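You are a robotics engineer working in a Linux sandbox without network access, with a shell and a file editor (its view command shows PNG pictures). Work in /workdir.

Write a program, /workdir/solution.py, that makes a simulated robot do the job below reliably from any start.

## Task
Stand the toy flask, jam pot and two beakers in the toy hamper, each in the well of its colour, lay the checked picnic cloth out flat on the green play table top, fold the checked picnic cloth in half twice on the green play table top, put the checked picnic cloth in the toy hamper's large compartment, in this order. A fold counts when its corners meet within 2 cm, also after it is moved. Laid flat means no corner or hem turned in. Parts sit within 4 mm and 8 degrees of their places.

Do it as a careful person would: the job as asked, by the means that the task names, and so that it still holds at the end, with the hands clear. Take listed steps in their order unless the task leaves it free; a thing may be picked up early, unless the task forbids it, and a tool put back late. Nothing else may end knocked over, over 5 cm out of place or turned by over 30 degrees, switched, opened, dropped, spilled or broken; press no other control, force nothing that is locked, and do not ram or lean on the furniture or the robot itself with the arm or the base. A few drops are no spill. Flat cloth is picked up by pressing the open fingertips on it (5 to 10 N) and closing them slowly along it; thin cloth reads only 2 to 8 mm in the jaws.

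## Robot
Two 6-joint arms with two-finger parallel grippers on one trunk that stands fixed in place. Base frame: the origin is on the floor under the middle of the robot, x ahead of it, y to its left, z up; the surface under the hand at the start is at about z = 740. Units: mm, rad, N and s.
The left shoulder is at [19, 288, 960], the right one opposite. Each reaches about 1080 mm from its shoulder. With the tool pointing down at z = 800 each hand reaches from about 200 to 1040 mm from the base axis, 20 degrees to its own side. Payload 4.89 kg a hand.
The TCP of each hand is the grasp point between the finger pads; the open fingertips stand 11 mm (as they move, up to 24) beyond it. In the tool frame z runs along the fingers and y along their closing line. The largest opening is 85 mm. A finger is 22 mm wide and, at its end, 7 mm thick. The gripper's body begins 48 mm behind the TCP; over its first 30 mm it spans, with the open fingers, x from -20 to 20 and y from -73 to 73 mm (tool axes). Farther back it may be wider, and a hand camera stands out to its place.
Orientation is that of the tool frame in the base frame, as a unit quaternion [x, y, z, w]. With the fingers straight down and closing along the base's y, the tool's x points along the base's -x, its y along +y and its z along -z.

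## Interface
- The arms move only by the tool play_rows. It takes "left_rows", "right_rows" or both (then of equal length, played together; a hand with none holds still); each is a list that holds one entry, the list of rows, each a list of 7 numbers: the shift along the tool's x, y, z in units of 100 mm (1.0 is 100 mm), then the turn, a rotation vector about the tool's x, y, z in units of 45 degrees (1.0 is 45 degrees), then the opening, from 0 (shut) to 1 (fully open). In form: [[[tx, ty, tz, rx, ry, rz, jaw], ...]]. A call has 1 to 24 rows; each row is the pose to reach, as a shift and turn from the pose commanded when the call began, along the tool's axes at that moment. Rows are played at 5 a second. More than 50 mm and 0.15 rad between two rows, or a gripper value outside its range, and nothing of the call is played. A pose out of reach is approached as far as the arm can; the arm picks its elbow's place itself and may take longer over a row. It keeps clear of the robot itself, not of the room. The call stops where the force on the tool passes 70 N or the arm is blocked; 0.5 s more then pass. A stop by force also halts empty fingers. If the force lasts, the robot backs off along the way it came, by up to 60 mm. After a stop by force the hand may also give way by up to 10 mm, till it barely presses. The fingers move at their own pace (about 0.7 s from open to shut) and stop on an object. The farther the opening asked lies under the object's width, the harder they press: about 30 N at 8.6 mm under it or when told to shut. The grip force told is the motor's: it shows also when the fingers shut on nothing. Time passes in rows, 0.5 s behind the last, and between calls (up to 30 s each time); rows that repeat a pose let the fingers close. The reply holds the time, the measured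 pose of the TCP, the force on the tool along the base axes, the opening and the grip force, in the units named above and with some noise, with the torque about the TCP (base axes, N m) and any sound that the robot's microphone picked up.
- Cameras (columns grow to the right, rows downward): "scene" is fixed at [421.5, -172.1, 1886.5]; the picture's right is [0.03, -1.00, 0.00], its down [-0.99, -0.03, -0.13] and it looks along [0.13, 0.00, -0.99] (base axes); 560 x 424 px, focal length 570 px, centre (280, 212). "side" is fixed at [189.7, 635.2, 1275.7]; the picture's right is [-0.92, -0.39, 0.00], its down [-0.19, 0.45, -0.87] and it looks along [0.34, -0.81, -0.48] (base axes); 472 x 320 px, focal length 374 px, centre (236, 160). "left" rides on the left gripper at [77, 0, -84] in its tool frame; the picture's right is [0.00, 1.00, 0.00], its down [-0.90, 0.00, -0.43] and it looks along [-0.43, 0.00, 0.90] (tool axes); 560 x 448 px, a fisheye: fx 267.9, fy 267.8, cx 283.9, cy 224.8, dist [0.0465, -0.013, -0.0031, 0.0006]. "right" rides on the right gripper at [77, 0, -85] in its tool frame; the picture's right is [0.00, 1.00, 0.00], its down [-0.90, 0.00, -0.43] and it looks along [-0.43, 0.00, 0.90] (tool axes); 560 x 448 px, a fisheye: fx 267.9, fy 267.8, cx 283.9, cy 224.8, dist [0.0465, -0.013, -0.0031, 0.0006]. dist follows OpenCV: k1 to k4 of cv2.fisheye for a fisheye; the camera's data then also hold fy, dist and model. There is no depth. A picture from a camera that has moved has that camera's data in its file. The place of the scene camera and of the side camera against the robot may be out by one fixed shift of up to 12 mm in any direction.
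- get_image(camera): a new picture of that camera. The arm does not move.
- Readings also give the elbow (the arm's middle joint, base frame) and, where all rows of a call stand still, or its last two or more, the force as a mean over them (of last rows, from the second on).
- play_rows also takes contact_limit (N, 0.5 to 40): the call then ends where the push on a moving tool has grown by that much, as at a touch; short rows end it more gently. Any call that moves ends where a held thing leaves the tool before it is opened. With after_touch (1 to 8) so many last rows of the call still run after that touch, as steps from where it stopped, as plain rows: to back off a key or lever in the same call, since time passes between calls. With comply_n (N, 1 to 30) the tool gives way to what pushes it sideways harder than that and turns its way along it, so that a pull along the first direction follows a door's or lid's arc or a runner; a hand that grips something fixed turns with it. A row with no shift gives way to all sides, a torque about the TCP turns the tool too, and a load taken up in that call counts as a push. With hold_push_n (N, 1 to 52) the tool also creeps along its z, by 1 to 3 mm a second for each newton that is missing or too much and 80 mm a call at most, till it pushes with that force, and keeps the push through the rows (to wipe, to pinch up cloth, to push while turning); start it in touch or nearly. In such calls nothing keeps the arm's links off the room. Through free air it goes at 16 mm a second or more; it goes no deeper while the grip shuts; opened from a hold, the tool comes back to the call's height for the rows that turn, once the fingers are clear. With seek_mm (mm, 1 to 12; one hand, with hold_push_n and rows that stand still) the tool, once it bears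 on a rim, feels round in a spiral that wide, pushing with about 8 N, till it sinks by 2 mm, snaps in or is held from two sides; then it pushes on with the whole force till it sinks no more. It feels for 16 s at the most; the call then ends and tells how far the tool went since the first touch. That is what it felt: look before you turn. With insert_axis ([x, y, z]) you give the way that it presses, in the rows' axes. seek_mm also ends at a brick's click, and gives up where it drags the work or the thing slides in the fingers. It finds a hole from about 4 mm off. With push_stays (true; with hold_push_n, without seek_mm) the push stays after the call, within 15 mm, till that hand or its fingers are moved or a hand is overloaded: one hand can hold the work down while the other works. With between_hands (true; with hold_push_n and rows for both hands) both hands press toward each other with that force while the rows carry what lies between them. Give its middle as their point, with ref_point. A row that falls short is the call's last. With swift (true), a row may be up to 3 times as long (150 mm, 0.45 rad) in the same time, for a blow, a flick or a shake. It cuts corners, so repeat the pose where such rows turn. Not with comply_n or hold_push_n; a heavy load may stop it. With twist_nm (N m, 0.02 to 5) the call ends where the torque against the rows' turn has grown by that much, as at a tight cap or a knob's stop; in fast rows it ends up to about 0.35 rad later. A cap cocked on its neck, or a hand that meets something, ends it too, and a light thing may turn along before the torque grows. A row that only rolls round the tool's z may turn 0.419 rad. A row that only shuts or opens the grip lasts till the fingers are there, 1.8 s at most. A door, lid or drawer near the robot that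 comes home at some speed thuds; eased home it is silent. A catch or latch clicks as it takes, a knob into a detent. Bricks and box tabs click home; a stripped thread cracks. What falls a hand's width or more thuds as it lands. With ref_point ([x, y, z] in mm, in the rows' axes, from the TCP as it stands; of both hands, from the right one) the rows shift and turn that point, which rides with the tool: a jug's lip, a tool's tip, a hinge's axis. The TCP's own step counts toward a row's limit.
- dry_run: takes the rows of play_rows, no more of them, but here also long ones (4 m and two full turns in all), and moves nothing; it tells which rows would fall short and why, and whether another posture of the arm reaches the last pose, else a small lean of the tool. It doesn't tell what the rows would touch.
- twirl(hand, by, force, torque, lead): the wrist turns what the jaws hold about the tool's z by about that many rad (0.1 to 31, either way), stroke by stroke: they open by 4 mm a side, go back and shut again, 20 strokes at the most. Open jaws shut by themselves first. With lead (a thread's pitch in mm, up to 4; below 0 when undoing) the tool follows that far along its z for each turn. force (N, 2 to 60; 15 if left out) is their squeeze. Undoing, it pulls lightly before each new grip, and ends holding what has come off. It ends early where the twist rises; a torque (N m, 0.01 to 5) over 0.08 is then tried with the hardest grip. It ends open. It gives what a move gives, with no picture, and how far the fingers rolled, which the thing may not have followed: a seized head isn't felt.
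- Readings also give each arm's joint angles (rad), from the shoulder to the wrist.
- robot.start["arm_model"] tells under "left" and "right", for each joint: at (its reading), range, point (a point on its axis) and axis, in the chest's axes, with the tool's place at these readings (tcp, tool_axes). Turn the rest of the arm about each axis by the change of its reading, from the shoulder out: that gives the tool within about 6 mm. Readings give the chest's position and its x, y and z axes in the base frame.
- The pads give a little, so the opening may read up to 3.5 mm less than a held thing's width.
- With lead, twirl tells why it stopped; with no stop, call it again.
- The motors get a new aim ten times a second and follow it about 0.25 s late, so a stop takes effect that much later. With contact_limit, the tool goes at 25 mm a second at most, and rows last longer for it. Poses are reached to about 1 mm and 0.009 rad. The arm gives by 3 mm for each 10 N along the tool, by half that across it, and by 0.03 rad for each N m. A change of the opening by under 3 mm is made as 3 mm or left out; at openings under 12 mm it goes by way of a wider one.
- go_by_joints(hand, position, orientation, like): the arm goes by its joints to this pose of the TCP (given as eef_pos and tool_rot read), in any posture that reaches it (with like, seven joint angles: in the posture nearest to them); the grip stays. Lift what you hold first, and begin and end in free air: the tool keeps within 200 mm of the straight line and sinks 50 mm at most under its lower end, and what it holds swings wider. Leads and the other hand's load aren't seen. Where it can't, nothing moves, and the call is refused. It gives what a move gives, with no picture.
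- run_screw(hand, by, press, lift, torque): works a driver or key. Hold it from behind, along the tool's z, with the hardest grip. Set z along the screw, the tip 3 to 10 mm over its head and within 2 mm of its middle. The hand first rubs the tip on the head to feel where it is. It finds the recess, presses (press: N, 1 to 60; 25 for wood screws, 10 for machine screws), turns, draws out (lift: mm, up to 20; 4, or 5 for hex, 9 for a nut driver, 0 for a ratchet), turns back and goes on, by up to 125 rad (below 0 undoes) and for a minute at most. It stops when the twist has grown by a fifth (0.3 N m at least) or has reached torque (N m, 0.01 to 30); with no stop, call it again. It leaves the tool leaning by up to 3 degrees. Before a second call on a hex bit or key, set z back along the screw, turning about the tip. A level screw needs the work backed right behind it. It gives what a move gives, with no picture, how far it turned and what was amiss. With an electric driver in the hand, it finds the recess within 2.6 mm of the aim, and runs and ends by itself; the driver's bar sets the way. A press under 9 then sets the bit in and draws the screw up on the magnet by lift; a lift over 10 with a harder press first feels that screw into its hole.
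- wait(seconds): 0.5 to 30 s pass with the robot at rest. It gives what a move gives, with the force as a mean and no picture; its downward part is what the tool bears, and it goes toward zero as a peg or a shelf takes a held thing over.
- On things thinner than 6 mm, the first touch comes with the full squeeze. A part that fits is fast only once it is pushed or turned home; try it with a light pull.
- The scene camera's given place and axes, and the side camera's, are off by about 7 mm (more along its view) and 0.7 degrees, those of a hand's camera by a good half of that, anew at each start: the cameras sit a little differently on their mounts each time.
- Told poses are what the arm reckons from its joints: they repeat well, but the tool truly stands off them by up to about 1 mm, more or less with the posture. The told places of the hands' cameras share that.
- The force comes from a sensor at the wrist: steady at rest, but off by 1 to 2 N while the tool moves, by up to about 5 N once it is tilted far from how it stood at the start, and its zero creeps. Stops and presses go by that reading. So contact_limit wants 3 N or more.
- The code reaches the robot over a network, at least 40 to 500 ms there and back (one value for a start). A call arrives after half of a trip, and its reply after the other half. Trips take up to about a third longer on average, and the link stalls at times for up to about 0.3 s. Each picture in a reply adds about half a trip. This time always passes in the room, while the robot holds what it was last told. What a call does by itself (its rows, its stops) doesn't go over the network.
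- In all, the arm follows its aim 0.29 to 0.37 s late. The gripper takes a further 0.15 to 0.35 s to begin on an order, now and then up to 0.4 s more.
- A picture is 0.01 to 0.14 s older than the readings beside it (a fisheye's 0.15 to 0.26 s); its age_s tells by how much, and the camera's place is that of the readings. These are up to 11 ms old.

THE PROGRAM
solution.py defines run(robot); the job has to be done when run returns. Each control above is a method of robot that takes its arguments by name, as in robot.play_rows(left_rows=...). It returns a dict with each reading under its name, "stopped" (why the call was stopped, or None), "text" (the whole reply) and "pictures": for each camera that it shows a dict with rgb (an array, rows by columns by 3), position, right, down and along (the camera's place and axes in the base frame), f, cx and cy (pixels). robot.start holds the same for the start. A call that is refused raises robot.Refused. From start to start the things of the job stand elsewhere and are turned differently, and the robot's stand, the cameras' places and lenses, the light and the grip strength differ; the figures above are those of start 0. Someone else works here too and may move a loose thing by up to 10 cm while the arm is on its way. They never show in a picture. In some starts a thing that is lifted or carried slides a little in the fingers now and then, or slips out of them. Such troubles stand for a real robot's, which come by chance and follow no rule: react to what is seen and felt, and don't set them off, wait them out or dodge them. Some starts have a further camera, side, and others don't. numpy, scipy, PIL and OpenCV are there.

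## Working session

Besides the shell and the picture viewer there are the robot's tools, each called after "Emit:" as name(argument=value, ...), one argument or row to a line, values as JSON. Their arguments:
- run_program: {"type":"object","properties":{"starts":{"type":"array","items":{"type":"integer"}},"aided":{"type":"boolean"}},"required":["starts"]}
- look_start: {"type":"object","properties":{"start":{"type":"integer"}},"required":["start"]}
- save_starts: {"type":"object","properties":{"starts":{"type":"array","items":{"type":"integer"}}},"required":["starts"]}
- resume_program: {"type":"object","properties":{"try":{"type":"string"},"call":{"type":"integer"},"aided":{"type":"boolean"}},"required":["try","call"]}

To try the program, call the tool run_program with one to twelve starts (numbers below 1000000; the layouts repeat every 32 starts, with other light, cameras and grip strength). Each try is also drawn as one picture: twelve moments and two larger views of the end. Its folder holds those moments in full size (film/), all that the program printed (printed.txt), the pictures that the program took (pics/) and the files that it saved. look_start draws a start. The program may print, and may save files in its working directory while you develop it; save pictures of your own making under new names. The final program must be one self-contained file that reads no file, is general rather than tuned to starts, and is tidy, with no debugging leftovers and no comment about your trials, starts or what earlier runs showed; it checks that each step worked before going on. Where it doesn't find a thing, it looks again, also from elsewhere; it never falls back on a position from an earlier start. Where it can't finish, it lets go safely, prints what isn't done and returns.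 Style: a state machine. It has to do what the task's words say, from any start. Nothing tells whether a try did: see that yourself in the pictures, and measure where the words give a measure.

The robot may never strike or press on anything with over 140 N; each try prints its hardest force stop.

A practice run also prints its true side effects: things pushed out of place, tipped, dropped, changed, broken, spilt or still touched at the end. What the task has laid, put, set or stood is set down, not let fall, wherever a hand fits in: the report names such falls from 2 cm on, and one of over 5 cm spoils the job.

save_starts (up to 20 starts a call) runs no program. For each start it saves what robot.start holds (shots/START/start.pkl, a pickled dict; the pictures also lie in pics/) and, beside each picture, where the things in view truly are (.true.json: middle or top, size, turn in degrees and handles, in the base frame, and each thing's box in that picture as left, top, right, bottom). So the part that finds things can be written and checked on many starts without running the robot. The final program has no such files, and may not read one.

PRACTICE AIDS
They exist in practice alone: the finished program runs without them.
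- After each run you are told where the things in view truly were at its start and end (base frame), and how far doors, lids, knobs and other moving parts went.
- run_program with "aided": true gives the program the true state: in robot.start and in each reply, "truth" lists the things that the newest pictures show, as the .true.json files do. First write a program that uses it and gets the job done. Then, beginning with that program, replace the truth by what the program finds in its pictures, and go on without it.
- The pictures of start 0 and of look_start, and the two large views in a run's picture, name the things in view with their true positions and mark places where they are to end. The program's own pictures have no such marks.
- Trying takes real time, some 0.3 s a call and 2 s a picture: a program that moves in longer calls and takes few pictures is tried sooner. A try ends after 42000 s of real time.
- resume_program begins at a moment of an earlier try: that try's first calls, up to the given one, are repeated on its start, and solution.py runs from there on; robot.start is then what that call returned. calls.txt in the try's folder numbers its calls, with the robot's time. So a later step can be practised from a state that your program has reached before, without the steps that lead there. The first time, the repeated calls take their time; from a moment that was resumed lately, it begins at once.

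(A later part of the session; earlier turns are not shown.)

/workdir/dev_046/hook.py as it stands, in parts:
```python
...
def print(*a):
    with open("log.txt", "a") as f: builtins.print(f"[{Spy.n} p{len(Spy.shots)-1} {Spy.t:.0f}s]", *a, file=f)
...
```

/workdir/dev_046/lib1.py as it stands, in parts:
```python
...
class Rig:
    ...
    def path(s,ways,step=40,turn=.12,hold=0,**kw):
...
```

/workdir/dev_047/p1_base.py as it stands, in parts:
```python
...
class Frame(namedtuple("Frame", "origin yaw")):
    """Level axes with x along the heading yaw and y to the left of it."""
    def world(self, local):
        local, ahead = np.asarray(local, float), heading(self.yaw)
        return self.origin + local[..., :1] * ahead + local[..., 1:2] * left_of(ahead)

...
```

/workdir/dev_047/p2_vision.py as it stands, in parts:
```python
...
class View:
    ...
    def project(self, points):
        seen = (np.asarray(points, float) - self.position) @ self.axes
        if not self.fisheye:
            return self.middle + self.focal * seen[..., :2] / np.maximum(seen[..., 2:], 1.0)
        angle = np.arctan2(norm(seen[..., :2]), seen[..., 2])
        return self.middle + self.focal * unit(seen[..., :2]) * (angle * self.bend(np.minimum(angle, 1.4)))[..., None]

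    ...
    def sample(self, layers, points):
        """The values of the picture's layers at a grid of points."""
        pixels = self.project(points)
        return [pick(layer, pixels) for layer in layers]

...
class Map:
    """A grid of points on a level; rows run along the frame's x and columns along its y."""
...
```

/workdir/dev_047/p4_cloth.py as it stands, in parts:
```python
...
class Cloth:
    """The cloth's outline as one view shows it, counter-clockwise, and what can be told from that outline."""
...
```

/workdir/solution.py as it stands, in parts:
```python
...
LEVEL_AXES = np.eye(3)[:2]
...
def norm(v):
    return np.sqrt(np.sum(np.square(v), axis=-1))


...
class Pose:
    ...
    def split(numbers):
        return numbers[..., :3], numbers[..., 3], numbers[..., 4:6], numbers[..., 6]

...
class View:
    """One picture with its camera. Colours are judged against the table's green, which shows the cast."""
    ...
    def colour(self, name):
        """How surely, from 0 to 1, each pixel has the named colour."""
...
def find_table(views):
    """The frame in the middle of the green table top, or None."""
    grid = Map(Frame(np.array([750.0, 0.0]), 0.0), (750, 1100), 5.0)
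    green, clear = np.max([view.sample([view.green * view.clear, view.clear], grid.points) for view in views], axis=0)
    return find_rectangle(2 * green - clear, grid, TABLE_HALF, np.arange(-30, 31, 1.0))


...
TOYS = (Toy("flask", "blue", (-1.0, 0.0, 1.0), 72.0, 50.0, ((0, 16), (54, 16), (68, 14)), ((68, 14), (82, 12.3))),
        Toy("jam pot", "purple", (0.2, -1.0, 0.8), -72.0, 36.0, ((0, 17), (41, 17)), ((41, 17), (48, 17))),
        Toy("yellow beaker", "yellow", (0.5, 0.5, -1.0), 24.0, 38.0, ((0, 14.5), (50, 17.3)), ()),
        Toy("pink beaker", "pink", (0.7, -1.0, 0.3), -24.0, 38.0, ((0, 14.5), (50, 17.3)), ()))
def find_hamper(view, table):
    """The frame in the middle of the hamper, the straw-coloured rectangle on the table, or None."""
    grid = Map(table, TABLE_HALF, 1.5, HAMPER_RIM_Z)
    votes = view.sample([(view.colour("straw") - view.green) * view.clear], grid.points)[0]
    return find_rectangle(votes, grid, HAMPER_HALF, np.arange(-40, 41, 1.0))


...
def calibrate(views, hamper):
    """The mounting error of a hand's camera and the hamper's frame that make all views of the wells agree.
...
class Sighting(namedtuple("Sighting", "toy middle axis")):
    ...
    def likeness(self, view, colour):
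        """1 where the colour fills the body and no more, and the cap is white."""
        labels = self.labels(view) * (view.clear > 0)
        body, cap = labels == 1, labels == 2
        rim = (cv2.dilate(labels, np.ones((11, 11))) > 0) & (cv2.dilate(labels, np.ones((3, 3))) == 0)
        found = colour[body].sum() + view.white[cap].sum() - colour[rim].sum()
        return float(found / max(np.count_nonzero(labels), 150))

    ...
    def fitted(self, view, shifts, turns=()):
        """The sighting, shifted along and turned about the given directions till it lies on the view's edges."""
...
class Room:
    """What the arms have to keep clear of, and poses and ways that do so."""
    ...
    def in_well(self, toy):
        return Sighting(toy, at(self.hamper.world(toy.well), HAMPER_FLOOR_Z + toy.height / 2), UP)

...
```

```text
  831 s  lay the cloth out flat
  878 s  smooth the cloth
  893 s  smooth the cloth
  908 s  smooth the cloth
  923 s  smooth the cloth
  938 s  smooth the cloth
  953 s  smooth the cloth
  969 s  smooth the cloth
  983 s  lay the cloth out flat
 1025 s  smooth the cloth
 1042 s  turn a corner of the cloth out
 1055 s  fold the cloth in half
 1090 s  slide the folded cloth to the table's edge
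 1116 s  slide the folded cloth to the table's edge
 1133 s  fold the cloth in half again
 1190 s  lay the cloth out flat
 1238 s  lay the cloth out flat
 1290 s  lay the cloth out flat
 1340 s  lay the cloth out flat
 1397 s  lay the cloth out flat
 1441 s  lay the cloth out flat
 1487 s  smooth the cloth
 1502 s  turn a corner of the cloth out
 1516 s  fold the cloth in half
 1551 s  slide the folded cloth to the table's edge
 1579 s  slide the folded cloth to the table's edge
 1594 s  fold the cloth in half again
 1651 s  slide the folded cloth to the table's edge
 1664 s  slide the folded cloth to the table's edge
 1676 s  put the cloth in the hamper
 1716 s  make sure that the hamper is packed

start 332: the program ran to its end; ended at 1141 s after 448 calls; force stops 0; side effects: none; picture: runs/047_start332/film.png
truly, at the start (base frame, mm): toy flask middle [558.0, -242.0, 781.0], turned 27.0 degrees; toy beaker middle [898.0, -214.0, 765.0], turned 152.0 degrees; toy beaker middle [836.0, -203.0, 765.0], turned -69.0 degrees; toy jam pot middle [698.0, -206.0, 764.0], turned -159.0 degrees; checked picnic cloth middle [706.0, -433.0, 760.0], its own corners [[630.0, -442.0, 741.0], [640.0, -353.0, 741.0], [670.0, -359.0, 742.0], [726.0, -537.0, 741.0]], 23% lying open; green play table top top [775.0, -285.0, 740.0], turned 90.0 degrees; toy hamper's large compartment top [732.0, -17.0, 744.0], turned 90.0 degrees; toy hamper middle [700.0, -17.0, 755.0], turned -90.0 degrees
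truly, at the end (base frame, mm): toy flask middle [603.0, 55.0, 785.0], turned 28.0 degrees; toy beaker middle [602.0, 7.0, 769.0], turned 114.0 degrees; toy beaker middle [602.0, -40.0, 769.0], turned -64.0 degrees; toy jam pot middle [602.0, -88.0, 768.0], turned -156.0 degrees; checked picnic cloth middle [727.0, -20.0, 747.0], its own corners [[795.0, -92.0, 752.0], [797.0, -88.0, 745.0], [795.0, -94.0, 745.0], [791.0, -92.0, 753.0]], 25% lying open; green play table top top [775.0, -285.0, 740.0], turned 90.0 degrees; toy hamper's large compartment top [731.0, -17.0, 744.0], turned 90.0 degrees; small yellow t-shirt middle [627.0, 470.0, 762.0], its own corners (two of the hem, then the upper outer ends) [[576.0, 447.0, 743.0], [631.0, 476.0, 742.0], [659.0, 408.0, 741.0], [583.0, 585.0, 741.0]], the middle of its top edge [672.0, 505.0, 742.0], 22% lying open
    0 s  find the table and the hamper
   16 s  stand the toys in their wells
   20 s  stand the toys in their wells
   37 s  stand the toys in their wells
   52 s  stand the toys in their wells
   68 s  stand the toys in their wells
   83 s  stand the toys in their wells
   87 s  lay the cloth out flat
  134 s  lay the cloth out flat
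  192 s  lay the cloth out flat
  252 s  lay the cloth out flat
  296 s  smooth the cloth
  310 s  smooth the cloth
  326 s  smooth the cloth
  340 s  turn a corner of the cloth out
  354 s  turn a corner of the cloth out
  368 s  turn a corner of the cloth out
  382 s  draw the cloth square
  396 s  fold the cloth in half
  432 s  lay the cloth out flat
  472 s  lay the cloth out flat
  518 s  lay the cloth out flat
  558 s  lay the cloth out flat
  617 s  smooth the cloth
  638 s  smooth the cloth
  657 s  smooth the cloth
  672 s  smooth the cloth
  687 s  turn a corner of the cloth out
  701 s  smooth the cloth
  720 s  smooth the cloth
  734 s  turn a corner of the cloth out
  748 s  lay the cloth out flat
  790 s  smooth the cloth
  808 s  smooth the cloth
  823 s  turn a corner of the cloth out
  837 s  lay the cloth out flat
  881 s  smooth the cloth
  900 s  smooth the cloth
  915 s  turn a corner of the cloth out
  928 s  fold the cloth in half
  963 s  slide the folded cloth to the table's edge
  993 s  slide the folded cloth to the table's edge
 1010 s  fold the cloth in half again
 1066 s  slide the folded cloth to the table's edge
 1078 s  slide the folded cloth to the table's edge
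 1089 s  put the cloth in the hamper
 1131 s  make sure that the hamper is packed

start 335: the program ran to its end; ended at 4607 s after 1510 calls; force stops 0; side effects: none; picture: runs/047_start335/film.png
truly, at the start (base frame, mm): toy flask middle [779.0, -178.0, 781.0], turned 133.0 degrees; toy beaker middle [973.0, -121.0, 765.0], turned 107.0 degrees; toy beaker middle [943.0, -181.0, 765.0], turned -150.0 degrees; toy jam pot middle [870.0, -194.0, 764.0], turned -39.0 degrees; checked picnic cloth middle [833.0, -321.0, 759.0], its own corners [[747.0, -332.0, 741.0], [777.0, -232.0, 741.0], [808.0, -249.0, 763.0], [948.0, -388.0, 743.0]], 30% lying open; green play table top top [925.0, -235.0, 740.0], turned 90.0 degrees; toy hamper's large compartment top [881.0, 33.0, 744.0], turned 90.0 degrees; toy hamper middle [850.0, 33.0, 755.0], turned -90.0 degrees
truly, at the end (base frame, mm): toy flask middle [752.0, 105.0, 785.0], turned 136.0 degrees; toy beaker middle [752.0, 57.0, 769.0], turned 98.0 degrees; toy beaker middle [753.0, 9.0, 769.0], turned -97.0 degrees; toy jam pot middle [753.0, -39.0, 768.0], turned -34.0 degrees; checked picnic cloth middle [789.0, -285.0, 754.0], its own corners [[803.0, -197.0, 744.0], [792.0, -280.0, 744.0], [864.0, -388.0, 741.0], [822.0, -384.0, 751.0]], 25% lying open; green play table top top [925.0, -235.0, 740.0], turned 90.0 degrees; toy hamper's large compartment top [881.0, 34.0, 744.0], turned 90.0 degrees; small yellow t-shirt middle [776.0, 520.0, 762.0], its own corners (two of the hem, then the upper outer ends) [[726.0, 497.0, 743.0], [781.0, 526.0, 742.0], [809.0, 458.0, 741.0], [733.0, 635.0, 741.0]], the middle of its top edge [822.0, 555.0, 742.0], 22% lying open

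 2200 s  lay the cloth out flat
 2263 s  smooth the cloth
 2283 s  smooth the cloth
 2298 s  smooth the cloth
 2319 s  smooth the cloth
 2337 s  turn a corner of the cloth out
 2352 s  smooth the cloth
 2370 s  turn a corner of the cloth out
 2386 s  lay the cloth out flat
 2442 s  smooth the cloth
 2457 s  smooth the cloth
 2473 s  turn a corner of the cloth out
 2487 s  turn a corner of the cloth out
 2502 s  lay the cloth out flat
 2556 s  smooth the cloth
 2579 s  smooth the cloth
 2601 s  smooth the cloth
 2617 s  smooth the cloth
 2636 s  turn a corner of the cloth out
 2650 s  smooth the cloth
 2665 s  lay the cloth out flat
 2706 s  smooth the cloth
 2724 s  smooth the cloth
 2740 s  smooth the cloth
 2757 s  smooth the cloth
 2773 s  turn a corner of the cloth out
 2787 s  smooth the cloth
 2806 s  smooth the cloth
 2820 s  smooth the cloth
 2835 s  turn a corner of the cloth out
 2849 s  lay the cloth out flat
While trying to lay the cloth out flat: stopped in row 21 (left hand): the held thing left the tool; the commanded pose is now the measured one
 2891 s  lay the cloth out flat
 2941 s  lay the cloth out flat
 2998 s  lay the cloth out flat
 3064 s  lay the cloth out flat
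 3117 s  smooth the cloth
 3141 s  smooth the cloth
 3166 s  smooth the cloth
 3182 s  smooth the cloth
 3201 s  smooth the cloth
 3219 s  smooth the cloth
 3234 s  turn a corner of the cloth out
 3248 s  lay the cloth out flat
 3303 s  smooth the cloth
 3322 s  smooth the cloth
 3343 s  smooth the cloth
 3367 s  turn a corner of the cloth out
 3382 s  turn a corner of the cloth out
 3397 s  turn a corner of the cloth out
 3411 s  fold the cloth in half
 3450 s  slide the folded cloth to the table's edge
 3504 s  slide the folded cloth to the table's edge
 3526 s  fold the cloth in half again
 3592 s  lay the cloth out flat
 3646 s  lay the cloth out flat
 3691 s  lay the cloth out flat
 3744 s  lay the cloth out flat
 3794 s  lay the cloth out flat
 3850 s  lay the cloth out flat
 3920 s  lay the cloth out flat
 3987 s  lay the cloth out flat
 4048 s  lay the cloth out flat
 4107 s  lay the cloth out flat
 4165 s  lay the cloth out flat
 4221 s  lay the cloth out flat
 4266 s  lay the cloth out flat
 4320 s  lay the cloth out flat
 4389 s  lay the cloth out flat
 4445 s  lay the cloth out flat
 4502 s  lay the cloth out flat
 4559 s  lay the cloth out flat
Not done: lay the cloth out flat; fold the cloth in half; fold the cloth in half again; put the cloth in the hamper.

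start 338: the program ran to its end; ended at 579 s after 237 calls; force stops 0; side effects: none; picture: runs/047_start338/film.png
truly, at the start (base frame, mm): toy flask middle [619.0, -87.0, 781.0], turned -47.0 degrees; toy beaker middle [499.0, -112.0, 765.0], turned 159.0 degrees; toy beaker middle [717.0, -128.0, 765.0], turned 77.0 degrees; toy jam pot middle [683.0, -67.0, 764.0], turned -64.0 degrees; checked picnic cloth middle [559.0, -325.0, 759.0], its own corners [[483.0, -365.0, 742.0], [459.0, -271.0, 741.0], [493.0, -283.0, 742.0], [683.0, -393.0, 745.0]], 24% lying open; green play table top top [675.0, -185.0, 740.0], turned 90.0 degrees; toy hamper's large compartment top [631.0, 83.0, 744.0], turned 90.0 degrees; toy hamper middle [600.0, 83.0, 755.0], turned -90.0 degrees
truly, at the end (base frame, mm): toy flask middle [503.0, 155.0, 785.0], turned -34.0 degrees; toy beaker middle [502.0, 106.0, 769.0], turned 157.0 degrees; toy beaker middle [503.0, 58.0, 769.0], turned 74.0 degrees; toy jam pot middle [503.0, 11.0, 768.0], turned -60.0 degrees; checked picnic cloth middle [627.0, 87.0, 747.0], its own corners [[698.0, 154.0, 746.0], [698.0, 151.0, 746.0], [696.0, 161.0, 746.0], [693.0, 157.0, 748.0]], 25% lying open; green play table top top [675.0, -185.0, 740.0], turned 90.0 degrees; toy hamper's large compartment top [631.0, 83.0, 744.0], turned 90.0 degrees; small yellow t-shirt middle [527.0, 570.0, 762.0], its own corners (two of the hem, then the upper outer ends) [[476.0, 547.0, 743.0], [531.0, 576.0, 742.0], [559.0, 508.0, 741.0], [483.0, 685.0, 741.0]], the middle of its top edge [572.0, 605.0, 742.0], 22% lying open; toy hamper middle [600.0, 83.0, 755.0], turned -90.0 degrees
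    0 s  find the table and the hamper
   17 s  stand the toys in their wells
   21 s  stand the toys in their wells
   39 s  stand the toys in their wells
   55 s  stand the toys in their wells
   71 s  stand the toys in their wells
   87 s  stand the toys in their wells
   91 s  lay the cloth out flat
  139 s  lay the cloth out flat
  199 s  lay the cloth out flat
  253 s  lay the cloth out flat
  300 s  smooth the cloth
  316 s  smooth the cloth
  331 s  smooth the cloth
  346 s  turn a corner of the cloth out
  360 s  fold the cloth in half
  399 s  slide the folded cloth to the table's edge
  425 s  slide the folded cloth to the table's edge
  442 s  fold the cloth in half again
  499 s  slide the folded cloth to the table's edge
  514 s  slide the folded cloth to the table's edge
  526 s  put the cloth in the hamper
  568 s  make sure that the hamper is packed

start 341: the program ran to its end; ended at 213 s after 109 calls; force stops 0; side effects: none; picture: runs/047_start341/film.png
truly, at the start (base frame, mm): toy flask middle [572.0, -76.0, 781.0], turned -140.0 degrees; toy beaker middle [775.0, -183.0, 765.0], turned -167.0 degrees; toy beaker middle [752.0, -115.0, 765.0], turned -17.0 degrees; toy jam pot middle [669.0, -59.0, 764.0], turned 19.0 degrees; checked picnic cloth middle [711.0, -320.0, 760.0], its own corners [[653.0, -365.0, 741.0], [622.0, -260.0, 741.0], [672.0, -302.0, 790.0], [804.0, -399.0, 744.0]], 24% lying open; green play table top top [725.0, -185.0, 740.0], turned 90.0 degrees; toy hamper's large compartment top [681.0, 83.0, 744.0], turned 90.0 degrees; toy hamper middle [650.0, 83.0, 755.0], turned -90.0 degrees
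truly, at the end (base frame, mm): toy flask middle [553.0, 156.0, 785.0], turned -141.0 degrees; toy beaker middle [553.0, 107.0, 769.0], turned -164.0 degrees; toy beaker middle [553.0, 58.0, 769.0], turned -19.0 degrees; toy jam pot middle [553.0, 12.0, 768.0], turned 22.0 degrees; checked picnic cloth middle [711.0, -320.0, 760.0], its own corners [[653.0, -365.0, 741.0], [622.0, -260.0, 741.0], [672.0, -302.0, 790.0], [804.0, -399.0, 744.0]], 24% lying open; green play table top top [725.0, -185.0, 740.0], turned 90.0 degrees; toy hamper's large compartment top [681.0, 83.0, 744.0], turned 90.0 degrees; small yellow t-shirt middle [577.0, 570.0, 762.0], its own corners (two of the hem, then the upper outer ends) [[526.0, 547.0, 743.0], [581.0, 576.0, 742.0], [609.0, 508.0, 741.0], [533.0, 685.0, 741.0]], the middle of its top edge [622.0, 605.0, 742.0], 22% lying open
    0 s  find the table and the hamper
   18 s  stand the toys in their wells
   22 s  stand the toys in their wells
   43 s  stand the toys in their wells
   62 s  stand the toys in their wells
   82 s  stand the toys in their wells
   86 s  stand the toys in their wells
   90 s  stand the toys in their wells
   94 s  stand the toys in their wells
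  114 s  stand the toys in their wells
  118 s  stand the toys in their wells
  122 s  stand the toys in their wells
  127 s  stand the toys in their wells
  131 s  stand the toys in their wells
  136 s  stand the toys in their wells
  140 s  stand the toys in their wells
  144 s  stand the toys in their wells
  149 s  stand the toys in their wells
  153 s  stand the toys in their wells
  157 s  stand the toys in their wells
  162 s  stand the toys in their wells
  166 s  stand the toys in their wells
  170 s  stand the toys in their wells
  174 s  stand the toys in their wells
  179 s  stand the toys in their wells
  183 s  stand the toys in their wells
  188 s  stand the toys in their wells
  192 s  stand the toys in their wells
  196 s  stand the toys in their wells
  200 s  stand the toys in their wells
  205 s  stand the toys in their wells
Not done: stand the toys in their wells; lay the cloth out flat; fold the cloth in half; fold the cloth in half again; put the cloth in the hamper.

start 344: the program ran to its end; ended at 3677 s after 1328 calls; force stops 0; side effects: none; picture: runs/047_start344/film.png
truly, at the start (base frame, mm): toy flask middle [355.0, -280.0, 781.0], turned -99.0 degrees; toy beaker middle [560.0, -306.0, 765.0], turned -76.0 degrees; toy beaker middle [471.0, -333.0, 765.0], turned -63.0 degrees; toy jam pot middle [665.0, -337.0, 764.0], turned 173.0 degrees; checked picnic cloth middle [465.0, -483.0, 762.0], its own corners [[388.0, -485.0, 741.0], [413.0, -385.0, 741.0], [447.0, -454.0, 755.0], [470.0, -566.0, 741.0]], 21% lying open; green play table top top [575.0, -385.0, 740.0], turned 90.0 degrees; toy hamper's large compartment top [532.0, -117.0, 744.0], turned 90.0 degrees; toy hamper middle [500.0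, -117.0, 755.0], turned -90.0 degrees
truly, at the end (base frame, mm): toy flask middle [403.0, -45.0, 785.0], turned -101.0 degrees; toy beaker middle [403.0, -93.0, 769.0], turned -80.0 degrees; toy beaker middle [403.0, -142.0, 769.0], turned -64.0 degrees; toy jam pot middle [403.0, -190.0, 768.0], turned 175.0 degrees; checked picnic cloth middle [525.0, -125.0, 748.0], its own corners [[593.0, -198.0, 751.0], [598.0, -185.0, 756.0], [597.0, -189.0, 757.0], [587.0, -195.0, 750.0]], 26% lying open; green play table top top [575.0, -385.0, 740.0], turned 90.0 degrees; toy hamper's large compartment top [532.0, -117.0, 744.0], turned 90.0 degrees; small yellow t-shirt middle [427.0, 370.0, 762.0], its own corners (two of the hem, then the upper outer ends) [[376.0, 347.0, 743.0], [431.0, 376.0, 742.0], [459.0, 308.0, 741.0], [383.0, 485.0, 741.0]], the middle of its top edge [472.0, 405.0, 742.0], 22% lying open; toy hamper middle [500.0, -117.0, 755.0], turned -90.0 degrees; folded teal t-shirt middle [400.0, 775.0, 771.0], turned -89.0 degrees; folded purple t-shirt middle [410.0, 780.0, 750.0], turned -91.0 degrees
out flat
 1703 s  smooth the cloth
 1725 s  turn a corner of the cloth out
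 1739 s  turn a corner of the cloth out
 1757 s  lay the cloth out flat
While trying to lay the cloth out flat: the cloth has slipped out of the jaws
 1804 s  lay the cloth out flat
 1851 s  lay the cloth out flat
 1914 s  lay the cloth out flat
 1987 s  lay the cloth out flat
 2046 s  smooth the cloth
 2067 s  smooth the cloth
 2085 s  smooth the cloth
 2104 s  smooth the cloth
 2120 s  smooth the cloth
 2137 s  smooth the cloth
 2153 s  turn a corner of the cloth out
 2167 s  turn a corner of the cloth out
 2181 s  lay the cloth out flat
 2225 s  smooth the cloth
 2246 s  smooth the cloth
 2267 s  smooth the cloth
 2282 s  turn a corner of the cloth out
 2296 s  draw the cloth square
 2312 s  draw the cloth square
 2328 s  draw the cloth square
 2343 s  fold the cloth in half
 2385 s  slide the folded cloth to the table's edge
 2418 s  slide the folded cloth to the table's edge
 2439 s  fold the cloth in half again
 2500 s  slide the folded cloth to the table's edge
 2516 s  slide the folded cloth to the table's edge
 2528 s  put the cloth in the hamper
 2578 s  make sure that the hamper is packed
 2587 s  lay the cloth out flat
 2633 s  lay the cloth out flat
 2692 s  lay the cloth out flat
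 2731 s  lay the cloth out flat
 2781 s  lay the cloth out flat
 2827 s  lay the cloth out flat
 2878 s  lay the cloth out flat
 2946 s  smooth the cloth
 2964 s  smooth the cloth
 2983 s  smooth the cloth
 2999 s  smooth the cloth
 3014 s  smooth the cloth
 3029 s  turn a corner of the cloth out
 3043 s  turn a corner of the cloth out
 3056 s  lay the cloth out flat
 3108 s  smooth the cloth
 3130 s  smooth the cloth
 3147 s  turn a corner of the cloth out
 3161 s  lay the cloth out flat
 3210 s  smooth the cloth
 3227 s  smooth the cloth
 3244 s  smooth the cloth
 3260 s  turn a corner of the cloth out
 3274 s  turn a corner of the cloth out
 3288 s  lay the cloth out flat
 3351 s  smooth the cloth
 3368 s  turn a corner of the cloth out
 3382 s  draw the cloth square
 3398 s  turn a corner of the cloth out
 3412 s  draw the cloth square
 3428 s  fold the cloth in half
 3474 s  slide the folded cloth to the table's edge
 3507 s  slide the folded cloth to the table's edge
 3529 s  fold the cloth in half again
 3590 s  slide the folded cloth to the table's edge
 3605 s  slide the folded cloth to the table's edge
 3616 s  put the cloth in the hamper
 3667 s  make sure that the hamper is packed

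start 347: the program ran to its end; ended at 944 s after 350 calls; force stops 0; side effects: none; picture: runs/047_start347/film.png
truly, at the start (base frame, mm): toy flask middle [626.0, -116.0, 781.0], turned -44.0 degrees; toy beaker middle [695.0, -112.0, 765.0], turned 46.0 degrees; toy beaker middle [768.0, -161.0, 765.0], turned 136.0 degrees; toy jam pot middle [546.0, -90.0, 764.0], turned -137.0 degrees; checked picnic cloth middle [552.0, -321.0, 761.0], its own corners [[491.0, -329.0, 741.0], [492.0, -238.0, 741.0], [540.0, -295.0, 747.0], [571.0, -424.0, 741.0]], 20% lying open; green play table top top [675.0, -185.0, 740.0], turned 90.0 degrees; toy hamper's large compartment top [631.0, 83.0, 744.0], turned 90.0 degrees; toy hamper middle [600.0, 83.0, 755.0], turned -90.0 degrees
truly, at the end (base frame, mm): toy flask middle [503.0, 154.0, 785.0], turned -16.0 degrees; toy beaker middle [503.0, 107.0, 769.0], turned 41.0 degrees; toy beaker middle [503.0, 58.0, 769.0], turned 138.0 degrees; toy jam pot middle [504.0, 11.0, 768.0], turned -137.0 degrees; checked picnic cloth middle [627.0, 88.0, 747.0], its own corners [[698.0, 157.0, 751.0], [696.0, 154.0, 749.0], [697.0, 158.0, 745.0], [695.0, 158.0, 752.0]], 24% lying open; green play table top top [675.0, -185.0, 740.0], turned 90.0 degrees; toy hamper's large compartment top [631.0, 83.0, 744.0], turned 90.0 degrees; small yellow t-shirt middle [526.0, 570.0, 762.0], its own corners (two of the hem, then the upper outer ends) [[476.0, 547.0, 743.0], [531.0, 576.0, 742.0], [559.0, 508.0, 741.0], [483.0, 685.0, 741.0]], the middle of its top edge [572.0, 605.0, 742.0], 22% lying open; toy hamper middle [600.0, 83.0, 755.0], turned -90.0 degrees
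    0 s  find the table and the hamper
   18 s  stand the toys in their wells
   22 s  stand the toys in their wells
   39 s  stand the toys in their wells
   58 s  stand the toys in their wells
   74 s  stand the toys in their wells
   91 s  stand the toys in their wells
   95 s  lay the cloth out flat
  141 s  lay the cloth out flat
  196 s  lay the cloth out flat
  259 s  lay the cloth out flat
  330 s  smooth the cloth
  347 s  smooth the cloth
  361 s  turn a corner of the cloth out
  375 s  lay the cloth out flat
  428 s  smooth the cloth
  446 s  smooth the cloth
  461 s  turn a corner of the cloth out
  476 s  lay the cloth out flat
  516 s  smooth the cloth
  531 s  turn a corner of the cloth out
  546 s  turn a corner of the cloth out
  560 s  lay the cloth out flat
  624 s  smooth the cloth
  638 s  turn a corner of the cloth out
  652 s  lay the cloth out flat
  686 s  smooth the cloth
  702 s  draw the cloth square
  716 s  turn a corner of the cloth out
  730 s  fold the cloth in half
  766 s  slide the folded cloth to the table's edge
  791 s  slide the folded cloth to the table's edge
  809 s  fold the cloth in half again
  865 s  slide the folded cloth to the table's edge
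  880 s  slide the folded cloth to the table's edge
  891 s  put the cloth in the hamper
  934 s  make sure that the hamper is packed

start 350: the program ran to its end; ended at 2164 s after 718 calls; force stops 0; side effects: none; picture: runs/047_start350/film.png
truly, at the start (base frame, mm): toy flask middle [469.0, -226.0, 781.0], turned -65.0 degrees; toy beaker middle [624.0, -231.0, 765.0], turned 148.0 degrees; toy beaker middle [553.0, -190.0, 765.0], turned 81.0 degrees; toy jam pot middle [724.0, -240.0, 764.0], turned -108.0 degrees; checked picnic cloth middle [539.0, -430.0, 761.0], its own corners [[464.0, -455.0, 741.0], [431.0, -377.0, 741.0], [480.0, -404.0, 782.0], [643.0, -490.0, 742.0]], 22% lying open; green play table top top [675.0, -285.0, 740.0], turned 90.0 degrees; toy hamper's large compartment top [632.0, -17.0, 744.0], turned 90.0 degrees; toy hamper middle [600.0, -17.0, 755.0], turned -90.0 degrees
truly, at the end (base frame, mm): toy flask middle [502.0, 56.0, 785.0], turned -69.0 degrees; toy beaker middle [503.0, 7.0, 769.0], turned 157.0 degrees; toy beaker middle [502.0, -41.0, 769.0], turned 77.0 degrees; toy jam pot middle [502.0, -89.0, 768.0], turned -113.0 degrees; checked picnic cloth middle [627.0, -24.0, 747.0], its own corners [[694.0, -95.0, 751.0], [694.0, -96.0, 745.0], [696.0, -98.0, 745.0], [693.0, -91.0, 747.0]], 26% lying open; green play table top top [675.0, -285.0, 740.0], turned 90.0 degrees; toy hamper's large compartment top [631.0, -17.0, 744.0], turned 90.0 degrees; small yellow t-shirt middle [527.0, 470.0, 762.0], its own corners (two of the hem, then the upper outer ends) [[476.0, 447.0, 743.0], [531.0, 476.0, 742.0], [559.0, 408.0, 741.0], [483.0, 585.0, 741.0]], the middle of its top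 edge [572.0, 505.0, 742.0], 22% lying open
ys in their wells
   71 s  stand the toys in their wells
   90 s  stand the toys in their wells
  108 s  stand the toys in their wells
  113 s  lay the cloth out flat
  157 s  lay the cloth out flat
  202 s  lay the cloth out flat
  259 s  smooth the cloth
  276 s  smooth the cloth
  294 s  turn a corner of the cloth out
  312 s  smooth the cloth
  328 s  smooth the cloth
  344 s  smooth the cloth
  360 s  smooth the cloth
  376 s  lay the cloth out flat
  427 s  lay the cloth out flat
  471 s  smooth the cloth
  488 s  smooth the cloth
  505 s  smooth the cloth
  521 s  turn a corner of the cloth out
  536 s  turn a corner of the cloth out
  551 s  turn a corner of the cloth out
  566 s  turn a corner of the cloth out
  581 s  lay the cloth out flat
  642 s  smooth the cloth
  660 s  smooth the cloth
  684 s  smooth the cloth
  702 s  turn a corner of the cloth out
  717 s  turn a corner of the cloth out
  730 s  lay the cloth out flat
  771 s  turn a corner of the cloth out
  787 s  draw the cloth square
  802 s  fold the cloth in half
  842 s  slide the folded cloth to the table's edge
  868 s  lay the cloth out flat
  917 s  lay the cloth out flat
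  974 s  lay the cloth out flat
 1017 s  lay the cloth out flat
 1064 s  lay the cloth out flat
 1133 s  lay the cloth out flat
 1182 s  lay the cloth out flat
 1249 s  lay the cloth out flat
 1293 s  lay the cloth out flat
 1358 s  lay the cloth out flat
 1434 s  lay the cloth out flat
 1493 s  lay the cloth out flat
 1571 s  smooth the cloth
 1592 s  smooth the cloth
 1609 s  smooth the cloth
 1629 s  smooth the cloth
 1645 s  smooth the cloth
 1661 s  smooth the cloth
 1677 s  smooth the cloth
 1693 s  smooth the cloth
 1709 s  turn a corner of the cloth out
 1724 s  lay the cloth out flat
 1770 s  turn a corner of the cloth out
 1786 s  smooth the cloth
 1805 s  lay the cloth out flat
 1850 s  smooth the cloth
 1866 s  turn a corner of the cloth out
 1882 s  smooth the cloth
 1899 s  draw the cloth square
 1915 s  fold the cloth in half
 1955 s  slide the folded cloth to the table's edge
 1981 s  slide the folded cloth to the table's edge
While trying to slide the folded cloth to the table's edge: the left hand fell short of its pose
 1998 s  slide the folded cloth to the table's edge
 2018 s  fold the cloth in half again
 2079 s  slide the folded cloth to the table's edge
 2094 s  slide the folded cloth to the table's edge
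 2106 s  put the cloth in the hamper
 2153 s  make sure that the hamper is packed

start 353: the program ran to its end; ended at 586 s after 229 calls; force stops 0; side effects: none; picture: runs/047_start353/film.png
truly, at the start (base frame, mm): toy flask middle [726.0, -188.0, 781.0], turned -13.0 degrees; toy beaker middle [792.0, -191.0, 765.0], turned -81.0 degrees; toy beaker middle [918.0, -211.0, 765.0], turned 153.0 degrees; toy jam pot middle [839.0, -129.0, 764.0], turned 139.0 degrees; checked picnic cloth middle [797.0, -394.0, 759.0], its own corners [[714.0, -389.0, 741.0], [720.0, -306.0, 741.0], [773.0, -361.0, 777.0], [864.0, -497.0, 741.0]], 26% lying open; green play table top top [825.0, -235.0, 740.0], turned 90.0 degrees; toy hamper's large compartment top [781.0, 33.0, 744.0], turned 90.0 degrees; toy hamper middle [750.0, 33.0, 755.0], turned -90.0 degrees
truly, at the end (base frame, mm): toy flask middle [641.0, 110.0, 785.0], turned -43.0 degrees; toy beaker middle [643.0, 63.0, 769.0], turned -75.0 degrees; toy beaker middle [645.0, 15.0, 769.0], turned 163.0 degrees; toy jam pot middle [647.0, -33.0, 768.0], turned 141.0 degrees; checked picnic cloth middle [768.0, 35.0, 747.0], its own corners [[843.0, -30.0, 745.0], [841.0, -28.0, 746.0], [840.0, -29.0, 746.0], [839.0, -31.0, 748.0]], 26% lying open; green play table top top [825.0, -235.0, 740.0], turned 90.0 degrees; toy hamper's large compartment top [772.0, 44.0, 744.0], turned 92.0 degrees; small yellow t-shirt middle [676.0, 520.0, 762.0], its own corners (two of the hem, then the upper outer ends) [[626.0, 497.0, 743.0], [681.0, 526.0, 742.0], [709.0, 458.0, 741.0], [633.0, 635.0, 741.0]], the middle of its top edge [722.0, 555.0, 742.0], 22% lying open
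    0 s  find the table and the hamper
   17 s  stand the toys in their wells
   22 s  stand the toys in their wells
   41 s  stand the toys in their wells
   62 s  stand the toys in their wells
   80 s  stand the toys in their wells
  103 s  stand the toys in their wells
  107 s  lay the cloth out flat
  159 s  lay the cloth out flat
  224 s  smooth the cloth
  243 s  smooth the cloth
  260 s  lay the cloth out flat
  304 s  smooth the cloth
  321 s  smooth the cloth
  336 s  draw the cloth square
  352 s  fold the cloth in half
  390 s  slide the folded cloth to the table's edge
  422 s  slide the folded cloth to the table's edge
  440 s  fold the cloth in half again
  502 s  slide the folded cloth to the table's edge
  516 s  slide the folded cloth to the table's edge
  529 s  put the cloth in the hamper
  576 s  make sure that the hamper is packed
```

```bash
cd /workdir; ls runs/047_start341 runs/047_start341/pics | head -60; sed -n 1,12p runs/047_start341/calls.txt | cut -c1-200; cat runs/047_start341/pics/$(ls runs/047_start341/pics | grep json | tail -1)
```

```text
runs/047_start341:
calls.txt
film
film.png
pics
printed.txt
solution.py

runs/047_start341/pics:
000_left.json
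000_left.png
000_right.json
000_right.png
000_scene.json
000_scene.png
000_side.json
000_side.png
002_right.json
002_right.png
005_right.json
005_right.png
007_right.json
007_right.png
010_right.json
010_right.png
012_right.json
012_right.png
015_right.json
015_right.png
017_right.json
017_right.png
020_right.json
020_right.png
022_right.json
022_right.png
027_right.json
027_right.png
030_right.json
030_right.png
033_right.json
033_right.png
035_right.json
035_right.png
038_right.json
038_right.png
043_right.json
043_right.png
045_right.json
045_right.png
048_right.json
048_right.png
050_right.json
050_right.png
053_right.json
053_right.png
058_right.json
058_right.png
060_right.json
060_right.png
063_right.json
1 4.4 s play_rows
2 4.7 s get_image
3 10.0 s play_rows
4 10.3 s get_image
5 13.2 s play_rows
6 13.5 s get_image
7 17.9 s play_rows
8 18.2 s get_image
9 22.3 s play_rows
10 22.6 s get_image
11 25.8 s play_rows
12 26.1 s get_image
{"position": [669.2, -223.9, 1060.4], "right": [-1.0, 0.0027, -0.0038], "down": [0.0007, 0.9003, 0.4352], "along": [0.0046, 0.4352, -0.9003], "f": 267.9, "cx": 283.9, "cy": 224.8, "fy": 267.8, "dist": [0.0465, -0.013, -0.0031, 0.0006], "model": "fisheye", "age_s": 0.253}
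```

```bash
cd /workdir/dev; cat > rp.py <<'E'
import json,glob,os,sys
exec(open('/workdir/solution.py').read().split('\nimport time, builtins')[0])
np.set_printoptions(precision=1, suppress=True, linewidth=200, legacy="1.25")
def pic(f):
    d=json.load(open(f[:-4]+'.json')); d['rgb']=cv2.imread(f)[...,::-1].copy(); return d
def load(run,start):
    D=f'/workdir/runs/{run}_start{start}/pics/'
    F=sorted(glob.glob(D+'*_right.png'),key=lambda f:int(os.path.basename(f).split('_')[0]))[1:]
    vs=[View(pic(D+f'000_{c}.png'),np.zeros(6)) for c in('scene','left','right')]
    table=find_table(vs); sights=[]
    for f in F[:3]:
        v=View(pic(f),np.zeros(6)); sights.append((v,find_hamper(v,table)))
    err,hamper=calibrate(sights,sights[-1][1])
    t2=find_table([View(pic(F[3]),err),*(v for v,_ in sights)])
    return F,err,Room(t2,hamper)
num=lambda f:int(os.path.basename(f).split('_')[0])
E
cat > r341.py <<'E'
exec(open('rp.py').read())
F,err,room=load('047',341); print(err[:3],room.hamper,room.table)
for f in F[4:42]:
    v=View(pic(f),err); o=[]
    for toy in TOYS:
        e=room.in_well(toy)
        try:
            s=e.fitted(v,LEVEL_AXES); o.append("%.1f/%.2f"%(norm(s.middle-e.middle),s.likeness(v,v.colour(toy.colour))))
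        except Exception as x: o.append('x')
    print(num(f),v.position.round(),o)
E
python3 r341.py
```

```text
[ 1.2 -3.3  2.2] Frame(origin=array([649.9,  83.6]), yaw=0.001825686837506661) Frame(origin=array([ 725., -185.]), yaw=0.0)
12 [ 669. -225. 1059.] ['17.6/0.29', '7.6/0.23', '10.7/0.23', '13.7/0.04']
15 [ 571. -153.  952.] ['13.4/0.47', '1.8/0.06', '5.1/0.36', '3.6/0.25']
17 [ 573. -155.  885.] ['0.0/0.00', '3.8/0.08', '10.7/0.00', '3.1/0.42']
20 [ 571. -154.  885.] ['0.0/0.00', '2.5/0.17', '12.3/0.00', '3.1/0.50']
22 [599.  77. 949.] ['1.0/0.29', '0.8/0.31', '1.5/0.31', '1.2/0.08']
27 [552.  78. 949.] ['0.3/0.92', '1.2/0.49', '0.5/0.41', '2.0/0.23']
30 [ 665. -136.  918.] ['0.0/0.00', '5.8/0.04', '0.0/0.00', '0.0/0.00']
33 [ 664. -136.  871.] ['0.0/0.00', '2.8/-0.00', '0.0/0.00', '0.0/0.00']
35 [ 664. -137.  871.] ['0.0/0.00', '4.9/-0.03', '0.0/0.00', '0.0/0.00']
38 [600. -66. 934.] ['2.2/0.30', '3.8/0.26', '3.7/0.00', '4.0/-0.02']
43 [552. -66. 935.] ['0.4/0.86', '0.3/0.91', '4.1/0.26', '2.4/0.18']
45 [ 771. -261.  919.] ['0.0/0.00', '0.0/0.00', '0.0/0.00', '0.0/0.00']
48 [ 770. -261.  873.] ['0.0/0.00', '0.0/0.00', '0.0/0.00', '0.0/0.00']
50 [ 770. -260.  873.] ['0.0/0.00', '0.0/0.00', '0.0/0.00', '0.0/0.00']
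53 [598.  29. 936.] ['5.1/0.61', '0.6/0.86', '2.3/0.29', '1.7/0.09']
58 [552.  31. 938.] ['0.0/0.73', '0.7/0.93', '0.6/0.58', '1.1/0.13']
60 [ 668. -227. 1058.] ['1.7/0.52', '8.4/0.39', '4.4/0.62', '8.5/0.06']
63 [ 505.  140. 1016.] ['0.3/0.90', '2.4/0.76', '0.6/0.77', '1.9/0.10']
65 [ 668. -226. 1059.] ['1.2/0.53', '7.8/0.17', '4.9/0.52', '11.8/0.01']
68 [ 755. -193.  919.] ['0.0/0.00', '13.1/-0.04', '0.0/0.00', '0.0/0.00']
70 [ 754. -194.  873.] ['0.0/0.00', '0.0/0.00', '0.0/0.00', '0.0/0.00']
73 [ 756. -193.  874.] ['0.0/0.00', '0.0/0.00', '0.0/0.00', '0.0/0.00']
75 [599. -18. 935.] ['7.3/0.29', '0.6/0.92', '5.3/0.07', '3.0/0.17']
80 [551. -19. 938.] ['0.6/0.67', '0.7/0.86', '1.5/0.66', '0.5/0.75']
83 [ 505.  142. 1015.] ['0.5/0.89', '2.6/0.64', '0.6/0.77', '1.2/0.67']
85 [ 667. -226. 1059.] ['1.9/0.53', '8.2/0.30', '4.3/0.50', '3.9/-0.01']
88 [ 504.  140. 1017.] ['0.4/0.89', '2.5/0.66', '0.8/0.78', '1.2/0.71']
90 [ 667. -226. 1060.] ['0.8/0.52', '7.4/0.27', '3.2/0.45', '3.8/-0.01']
93 [ 505.  142. 1014.] ['0.5/0.88', '2.4/0.65', '0.6/0.75', '1.2/0.68']
95 [ 669. -227. 1056.] ['1.2/0.52', '7.9/-0.02', '1.7/0.47', '3.8/-0.14']
98 [ 504.  142. 1015.] ['0.2/0.90', '2.8/0.67', '0.8/0.75', '1.6/0.72']
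100 [ 668. -226. 1059.] ['1.2/0.52', '8.6/0.22', '3.2/0.52', '4.0/-0.07']
103 [ 505.  142. 1016.] ['0.8/0.89', '2.2/0.64', '0.3/0.77', '1.2/0.71']
105 [ 668. -227. 1059.] ['2.3/0.53', '8.0/0.15', '4.3/0.47', '2.3/-0.06']
108 [ 505.  142. 1017.] ['0.3/0.90', '2.7/0.66', '0.7/0.77', '1.5/0.71']
110 [ 671. -225. 1059.] ['1.8/0.53', '9.1/0.34', '4.9/0.52', '3.9/0.02']
113 [ 505.  140. 1017.] ['0.5/0.90', '2.3/0.67', '0.6/0.78', '1.4/0.70']
115 [ 667. -227. 1057.] ['1.2/0.53', '7.5/0.20', '3.1/0.40', '3.2/-0.09']
```

```bash
cd /workdir/dev; cat > r353.py <<'E'
exec(open('rp.py').read())
for st in (353,326):
    F,err,room=load('047',st); T={int(l.split()[0]):float(l.split()[1]) for l in open(f'/workdir/runs/047_start{st}/calls.txt') if l[0].isdigit()}
    last=None
    for f in F[20:]:
        v=View(pic(f),err)
        if v.position[2]<990: continue
        e=room.in_well(TOYS[1]); px=v.project(e.middle)
        if not(40<px[0]<520 and 20<px[1]<260): continue
        h=find_hamper(v,room.table)
        if h is None: continue
        d=np.r_[h.origin-room.hamper.origin,np.degrees(h.yaw)]
        if last is None or norm(d-last)>4: print(st,num(f),T.get(num(f)),d)
        last=d; ln=(num(f),T.get(num(f)))
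    print('last',ln)
E
timeout 300 python3 r353.py | tail -40; cut -c1-60 ../runs/047_start335/printed.txt | awk '{k=$3" "$4; if(k==p){n++}else{if(p)printf "%s x%d; ",p,n; p=k;n=1}}END{print p,n}' | sed 's/ the//g'
```

```text
last (270, None)
326 73 127.2 [ 1.1 44.8 -2. ]
326 96 210.9 [-0.6 -5.8  0. ]
326 255 700.9 [-0.6 45.2  0. ]
326 257 710.6 [-0.6 -2.8  0. ]
326 265 733.8 [-0.6 -7.3  0. ]
326 298 838.8 [-0.6 -2.8  0. ]
326 315 898.2 [-2.1 -7.3  0. ]
326 415 1154.8 [-0.6 -4.3  0. ]
326 455 1250.5 [-10.5  43.8   1. ]
326 457 1253.7 [-11.3  10.6   5. ]
326 463 1272.0 [-13.5  45.3   1. ]
326 471 1295.9 [-12.6  13.1   4. ]
326 492 1355.7 [-12.6  49.7   0. ]
326 494 1378.0 [-12.6  13.1   4. ]
326 516 1444.0 [-12.8  42.5   2. ]
326 549 1540.2 [-11.    7.6   5. ]
326 569 1594.6 [-12.8  42.5   2. ]
326 590 1667.6 [-11.2   9.1   5. ]
326 630 1771.2 [-12.8  42.5   2. ]
326 711 1994.7 [-12.8  42.5   2. ]
326 713 2002.9 [-11.2   9.1   5. ]
326 720 2020.8 [-12.8  42.5   2. ]
326 752 2119.0 [-11.3  10.6   5. ]
326 786 2224.4 [-12.8  42.5   2. ]
326 801 2272.3 [-12.4   6.    5. ]
326 855 2464.7 [-12.8  42.5   2. ]
326 896 2595.3 [-11.    7.6   5. ]
326 915 2645.3 [-11.3  42.5   2. ]
326 933 2693.7 [-9.4  6.2  5. ]
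326 952 2743.7 [-11.1  46.7   0. ]
326 1052 2994.3 [-11.2   9.1   5. ]
326 1059 None [-12.2  41.3   3. ]
326 1078 None [-10.7 -13.4   5. ]
326 1089 None [-11.3  42.5   2. ]
326 1091 None [-11.3  10.6   5. ]
326 1097 None [-14.4  43.9   2. ]
326 1105 None [-12.6  13.1   4. ]
326 1123 None [-12.6  49.7   0. ]
last (1123, None)
find x1; stand x6; lay x6; smooth x2; turn a x3; lay x3; smooth x5; lay x1; smooth x5; lay x1; smooth x2; lay x1; smooth x6; turn a x3; smooth x1; lay x4; smooth x1; turn a x3; lay x1; smooth x5; turn a x2; lay x1; smooth x4; turn a x2; lay x1; smooth x4; turn a x2; smooth x2; turn a x1; lay x1; smooth x3; turn a x2; smooth x1; turn a x1; smooth x2; lay x1; smooth x4; turn a x1; smooth x1; turn a x1; lay x1; smooth x2; turn a x2; lay x1; smooth x4; turn a x1; smooth x1; lay x1; smooth x4; turn a x1; smooth x3; turn a x1; lay x1; to lay x1; lay x4; smooth x6; turn a x1; lay x1; smooth x3; turn a x3; fold x1; slide x2; fold x1; lay 19
```

```bash
cd /workdir/dev; cat > mo.py <<'E'
# mo.py run start t0 t1 : top-down tiles of the cloth at each overview look
exec(open('rp.py').read())
run,st,t0,t1=sys.argv[1],int(sys.argv[2]),float(sys.argv[3]),float(sys.argv[4])
F,err,room=load(run,st); D=f'/workdir/runs/{run}_start{st}/'
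T={int(l.split()[0]):float(l.split()[1]) for l in open(D+'calls.txt') if l[0].isdigit()}
S=[(float(l.split()[0]),l.split()[2]) for l in open(D+'printed.txt') if l.split()[1:2]==['s']]
want=sys.argv[5].split(',') if len(sys.argv)>5 else ['lay']
tiles=[]
for t,k in S:
    if not t0<=t<=t1 or k not in want: continue
    c=[f for f in F if T.get(num(f),1e9)<=t+.6]
    f=c[-1]
    v=View(pic(f),err); g=Map(Frame(room.table.world((-20,-110)),0.),(280,310),2.6)
    im=v.sample([v.rgb],g.points)[0].astype(np.uint8)[::-1,::-1,::-1].copy()
    cl=Cloth(v,room.table,room.hamper)
    cv2.putText(im,"%d %s %.2f u%d"%(t,k,cl.share,cl.unevenness if cl.seen else 0),(2,14),0,.48,(0,0,0),2); tiles.append(im)
n=6; tiles+=[0*tiles[0]]*(-len(tiles)%n)
cv2.imwrite('m.png',np.vstack([np.hstack(tiles[i:i+n]) for i in range(0,len(tiles),n)]))
E
python3 mo.py 047 335 3580 4600
```

```text
(no output)
```

View /workdir/dev/m.png

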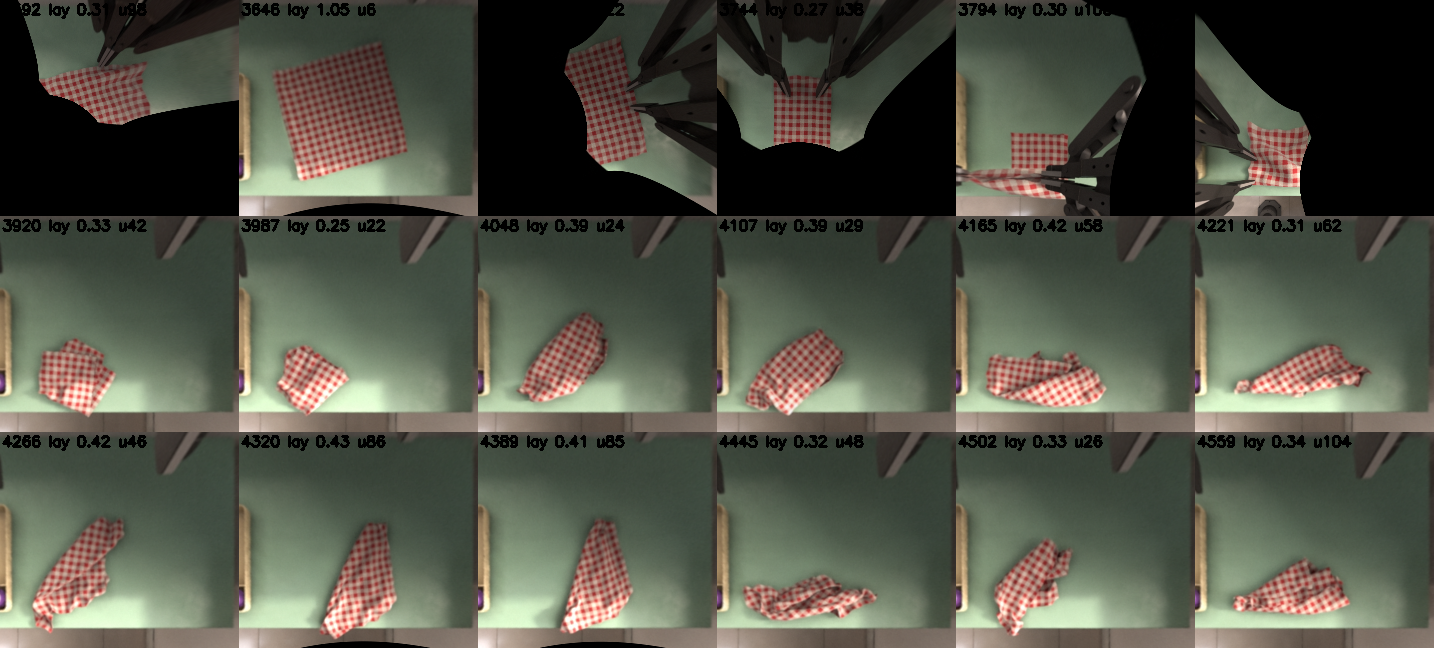

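```bash
cd /workdir/dev; cat >> rp.py <<'E'
def times(run,st,F):
    t=[float(l.split()[1]) for l in open(f'/workdir/runs/{run}_start{st}/calls.txt') if 'get_image' in l]
    assert len(t)==len(F),(len(t),len(F))
    return {num(f):x for f,x in zip(F,t)}
E
sed -i 's/^T={int.*$/T=times(run,st,F)/' mo.py; python3 mo.py 047 335 80 3420 lay,fold
cat > r353.py <<'E'
exec(open('rp.py').read())
for st,a,b in ((353,330,600),(326,1100,1220)):
    F,err,room=load('047',st); T=times('047',st,F)
    for f in F[20:]:
        if not a<T[num(f)]<b: continue
        v=View(pic(f),err); e=room.in_well(TOYS[1]); px=v.project(e.middle)
        if not(30<px[0]<530 and 20<px[1]<400) or v.position[2]<900: continue
        s=e.fitted(v,LEVEL_AXES); print(st,num(f),T[num(f)],(s.middle-e.middle)[:2],round(s.likeness(v,v.colour('purple')),2))
E
python3 r353.py
```

```text
353 170 336.6 [0.1 0.8] 0.87
353 177 352.3 [-0.1  0.5] 0.88
353 189 387.6 [0.1 0.5] 0.86
353 191 390.1 [0.3 0.6] 0.92
353 199 422.1 [0.4 0.3] 0.88
353 206 440.1 [0.5 0.4] 0.88
353 219 469.7 [-0.4 -0.3] 0.69
353 231 499.1 [-6.1  7.2] 0.87
353 233 501.7 [-5.9  6.7] 0.92
353 240 516.7 [-6.4  6.6] 0.88
353 246 528.9 [-5.9  6.5] 0.87
353 248 532.4 [-6.2  6.1] 0.87
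353 251 534.6 [-7.6  5.2] 0.81
353 268 579.6 [-7.3  5.3] 0.83
353 270 582.2 [0.8 1.9] 0.64
326 443 1100.2 [-0.9 -1.5] 0.71
326 455 1127.6 [-5.3  4.9] 0.86
326 457 1129.7 [-5.9  5.4] 0.91
326 463 1143.7 [-5.8  5. ] 0.87
326 469 1154.8 [-6.   5.2] 0.88
326 471 1158.0 [-6.2  5.6] 0.9
326 488 1199.3 [-6.8  4.8] 0.89
326 490 1201.1 [-6.4  5. ] 0.88
326 492 1203.3 [-6.3  4.9] 0.91
326 494 1205.7 [-6.6  4.5] 0.86
326 499 1217.4 [-6.1  3.9] 0.83
```

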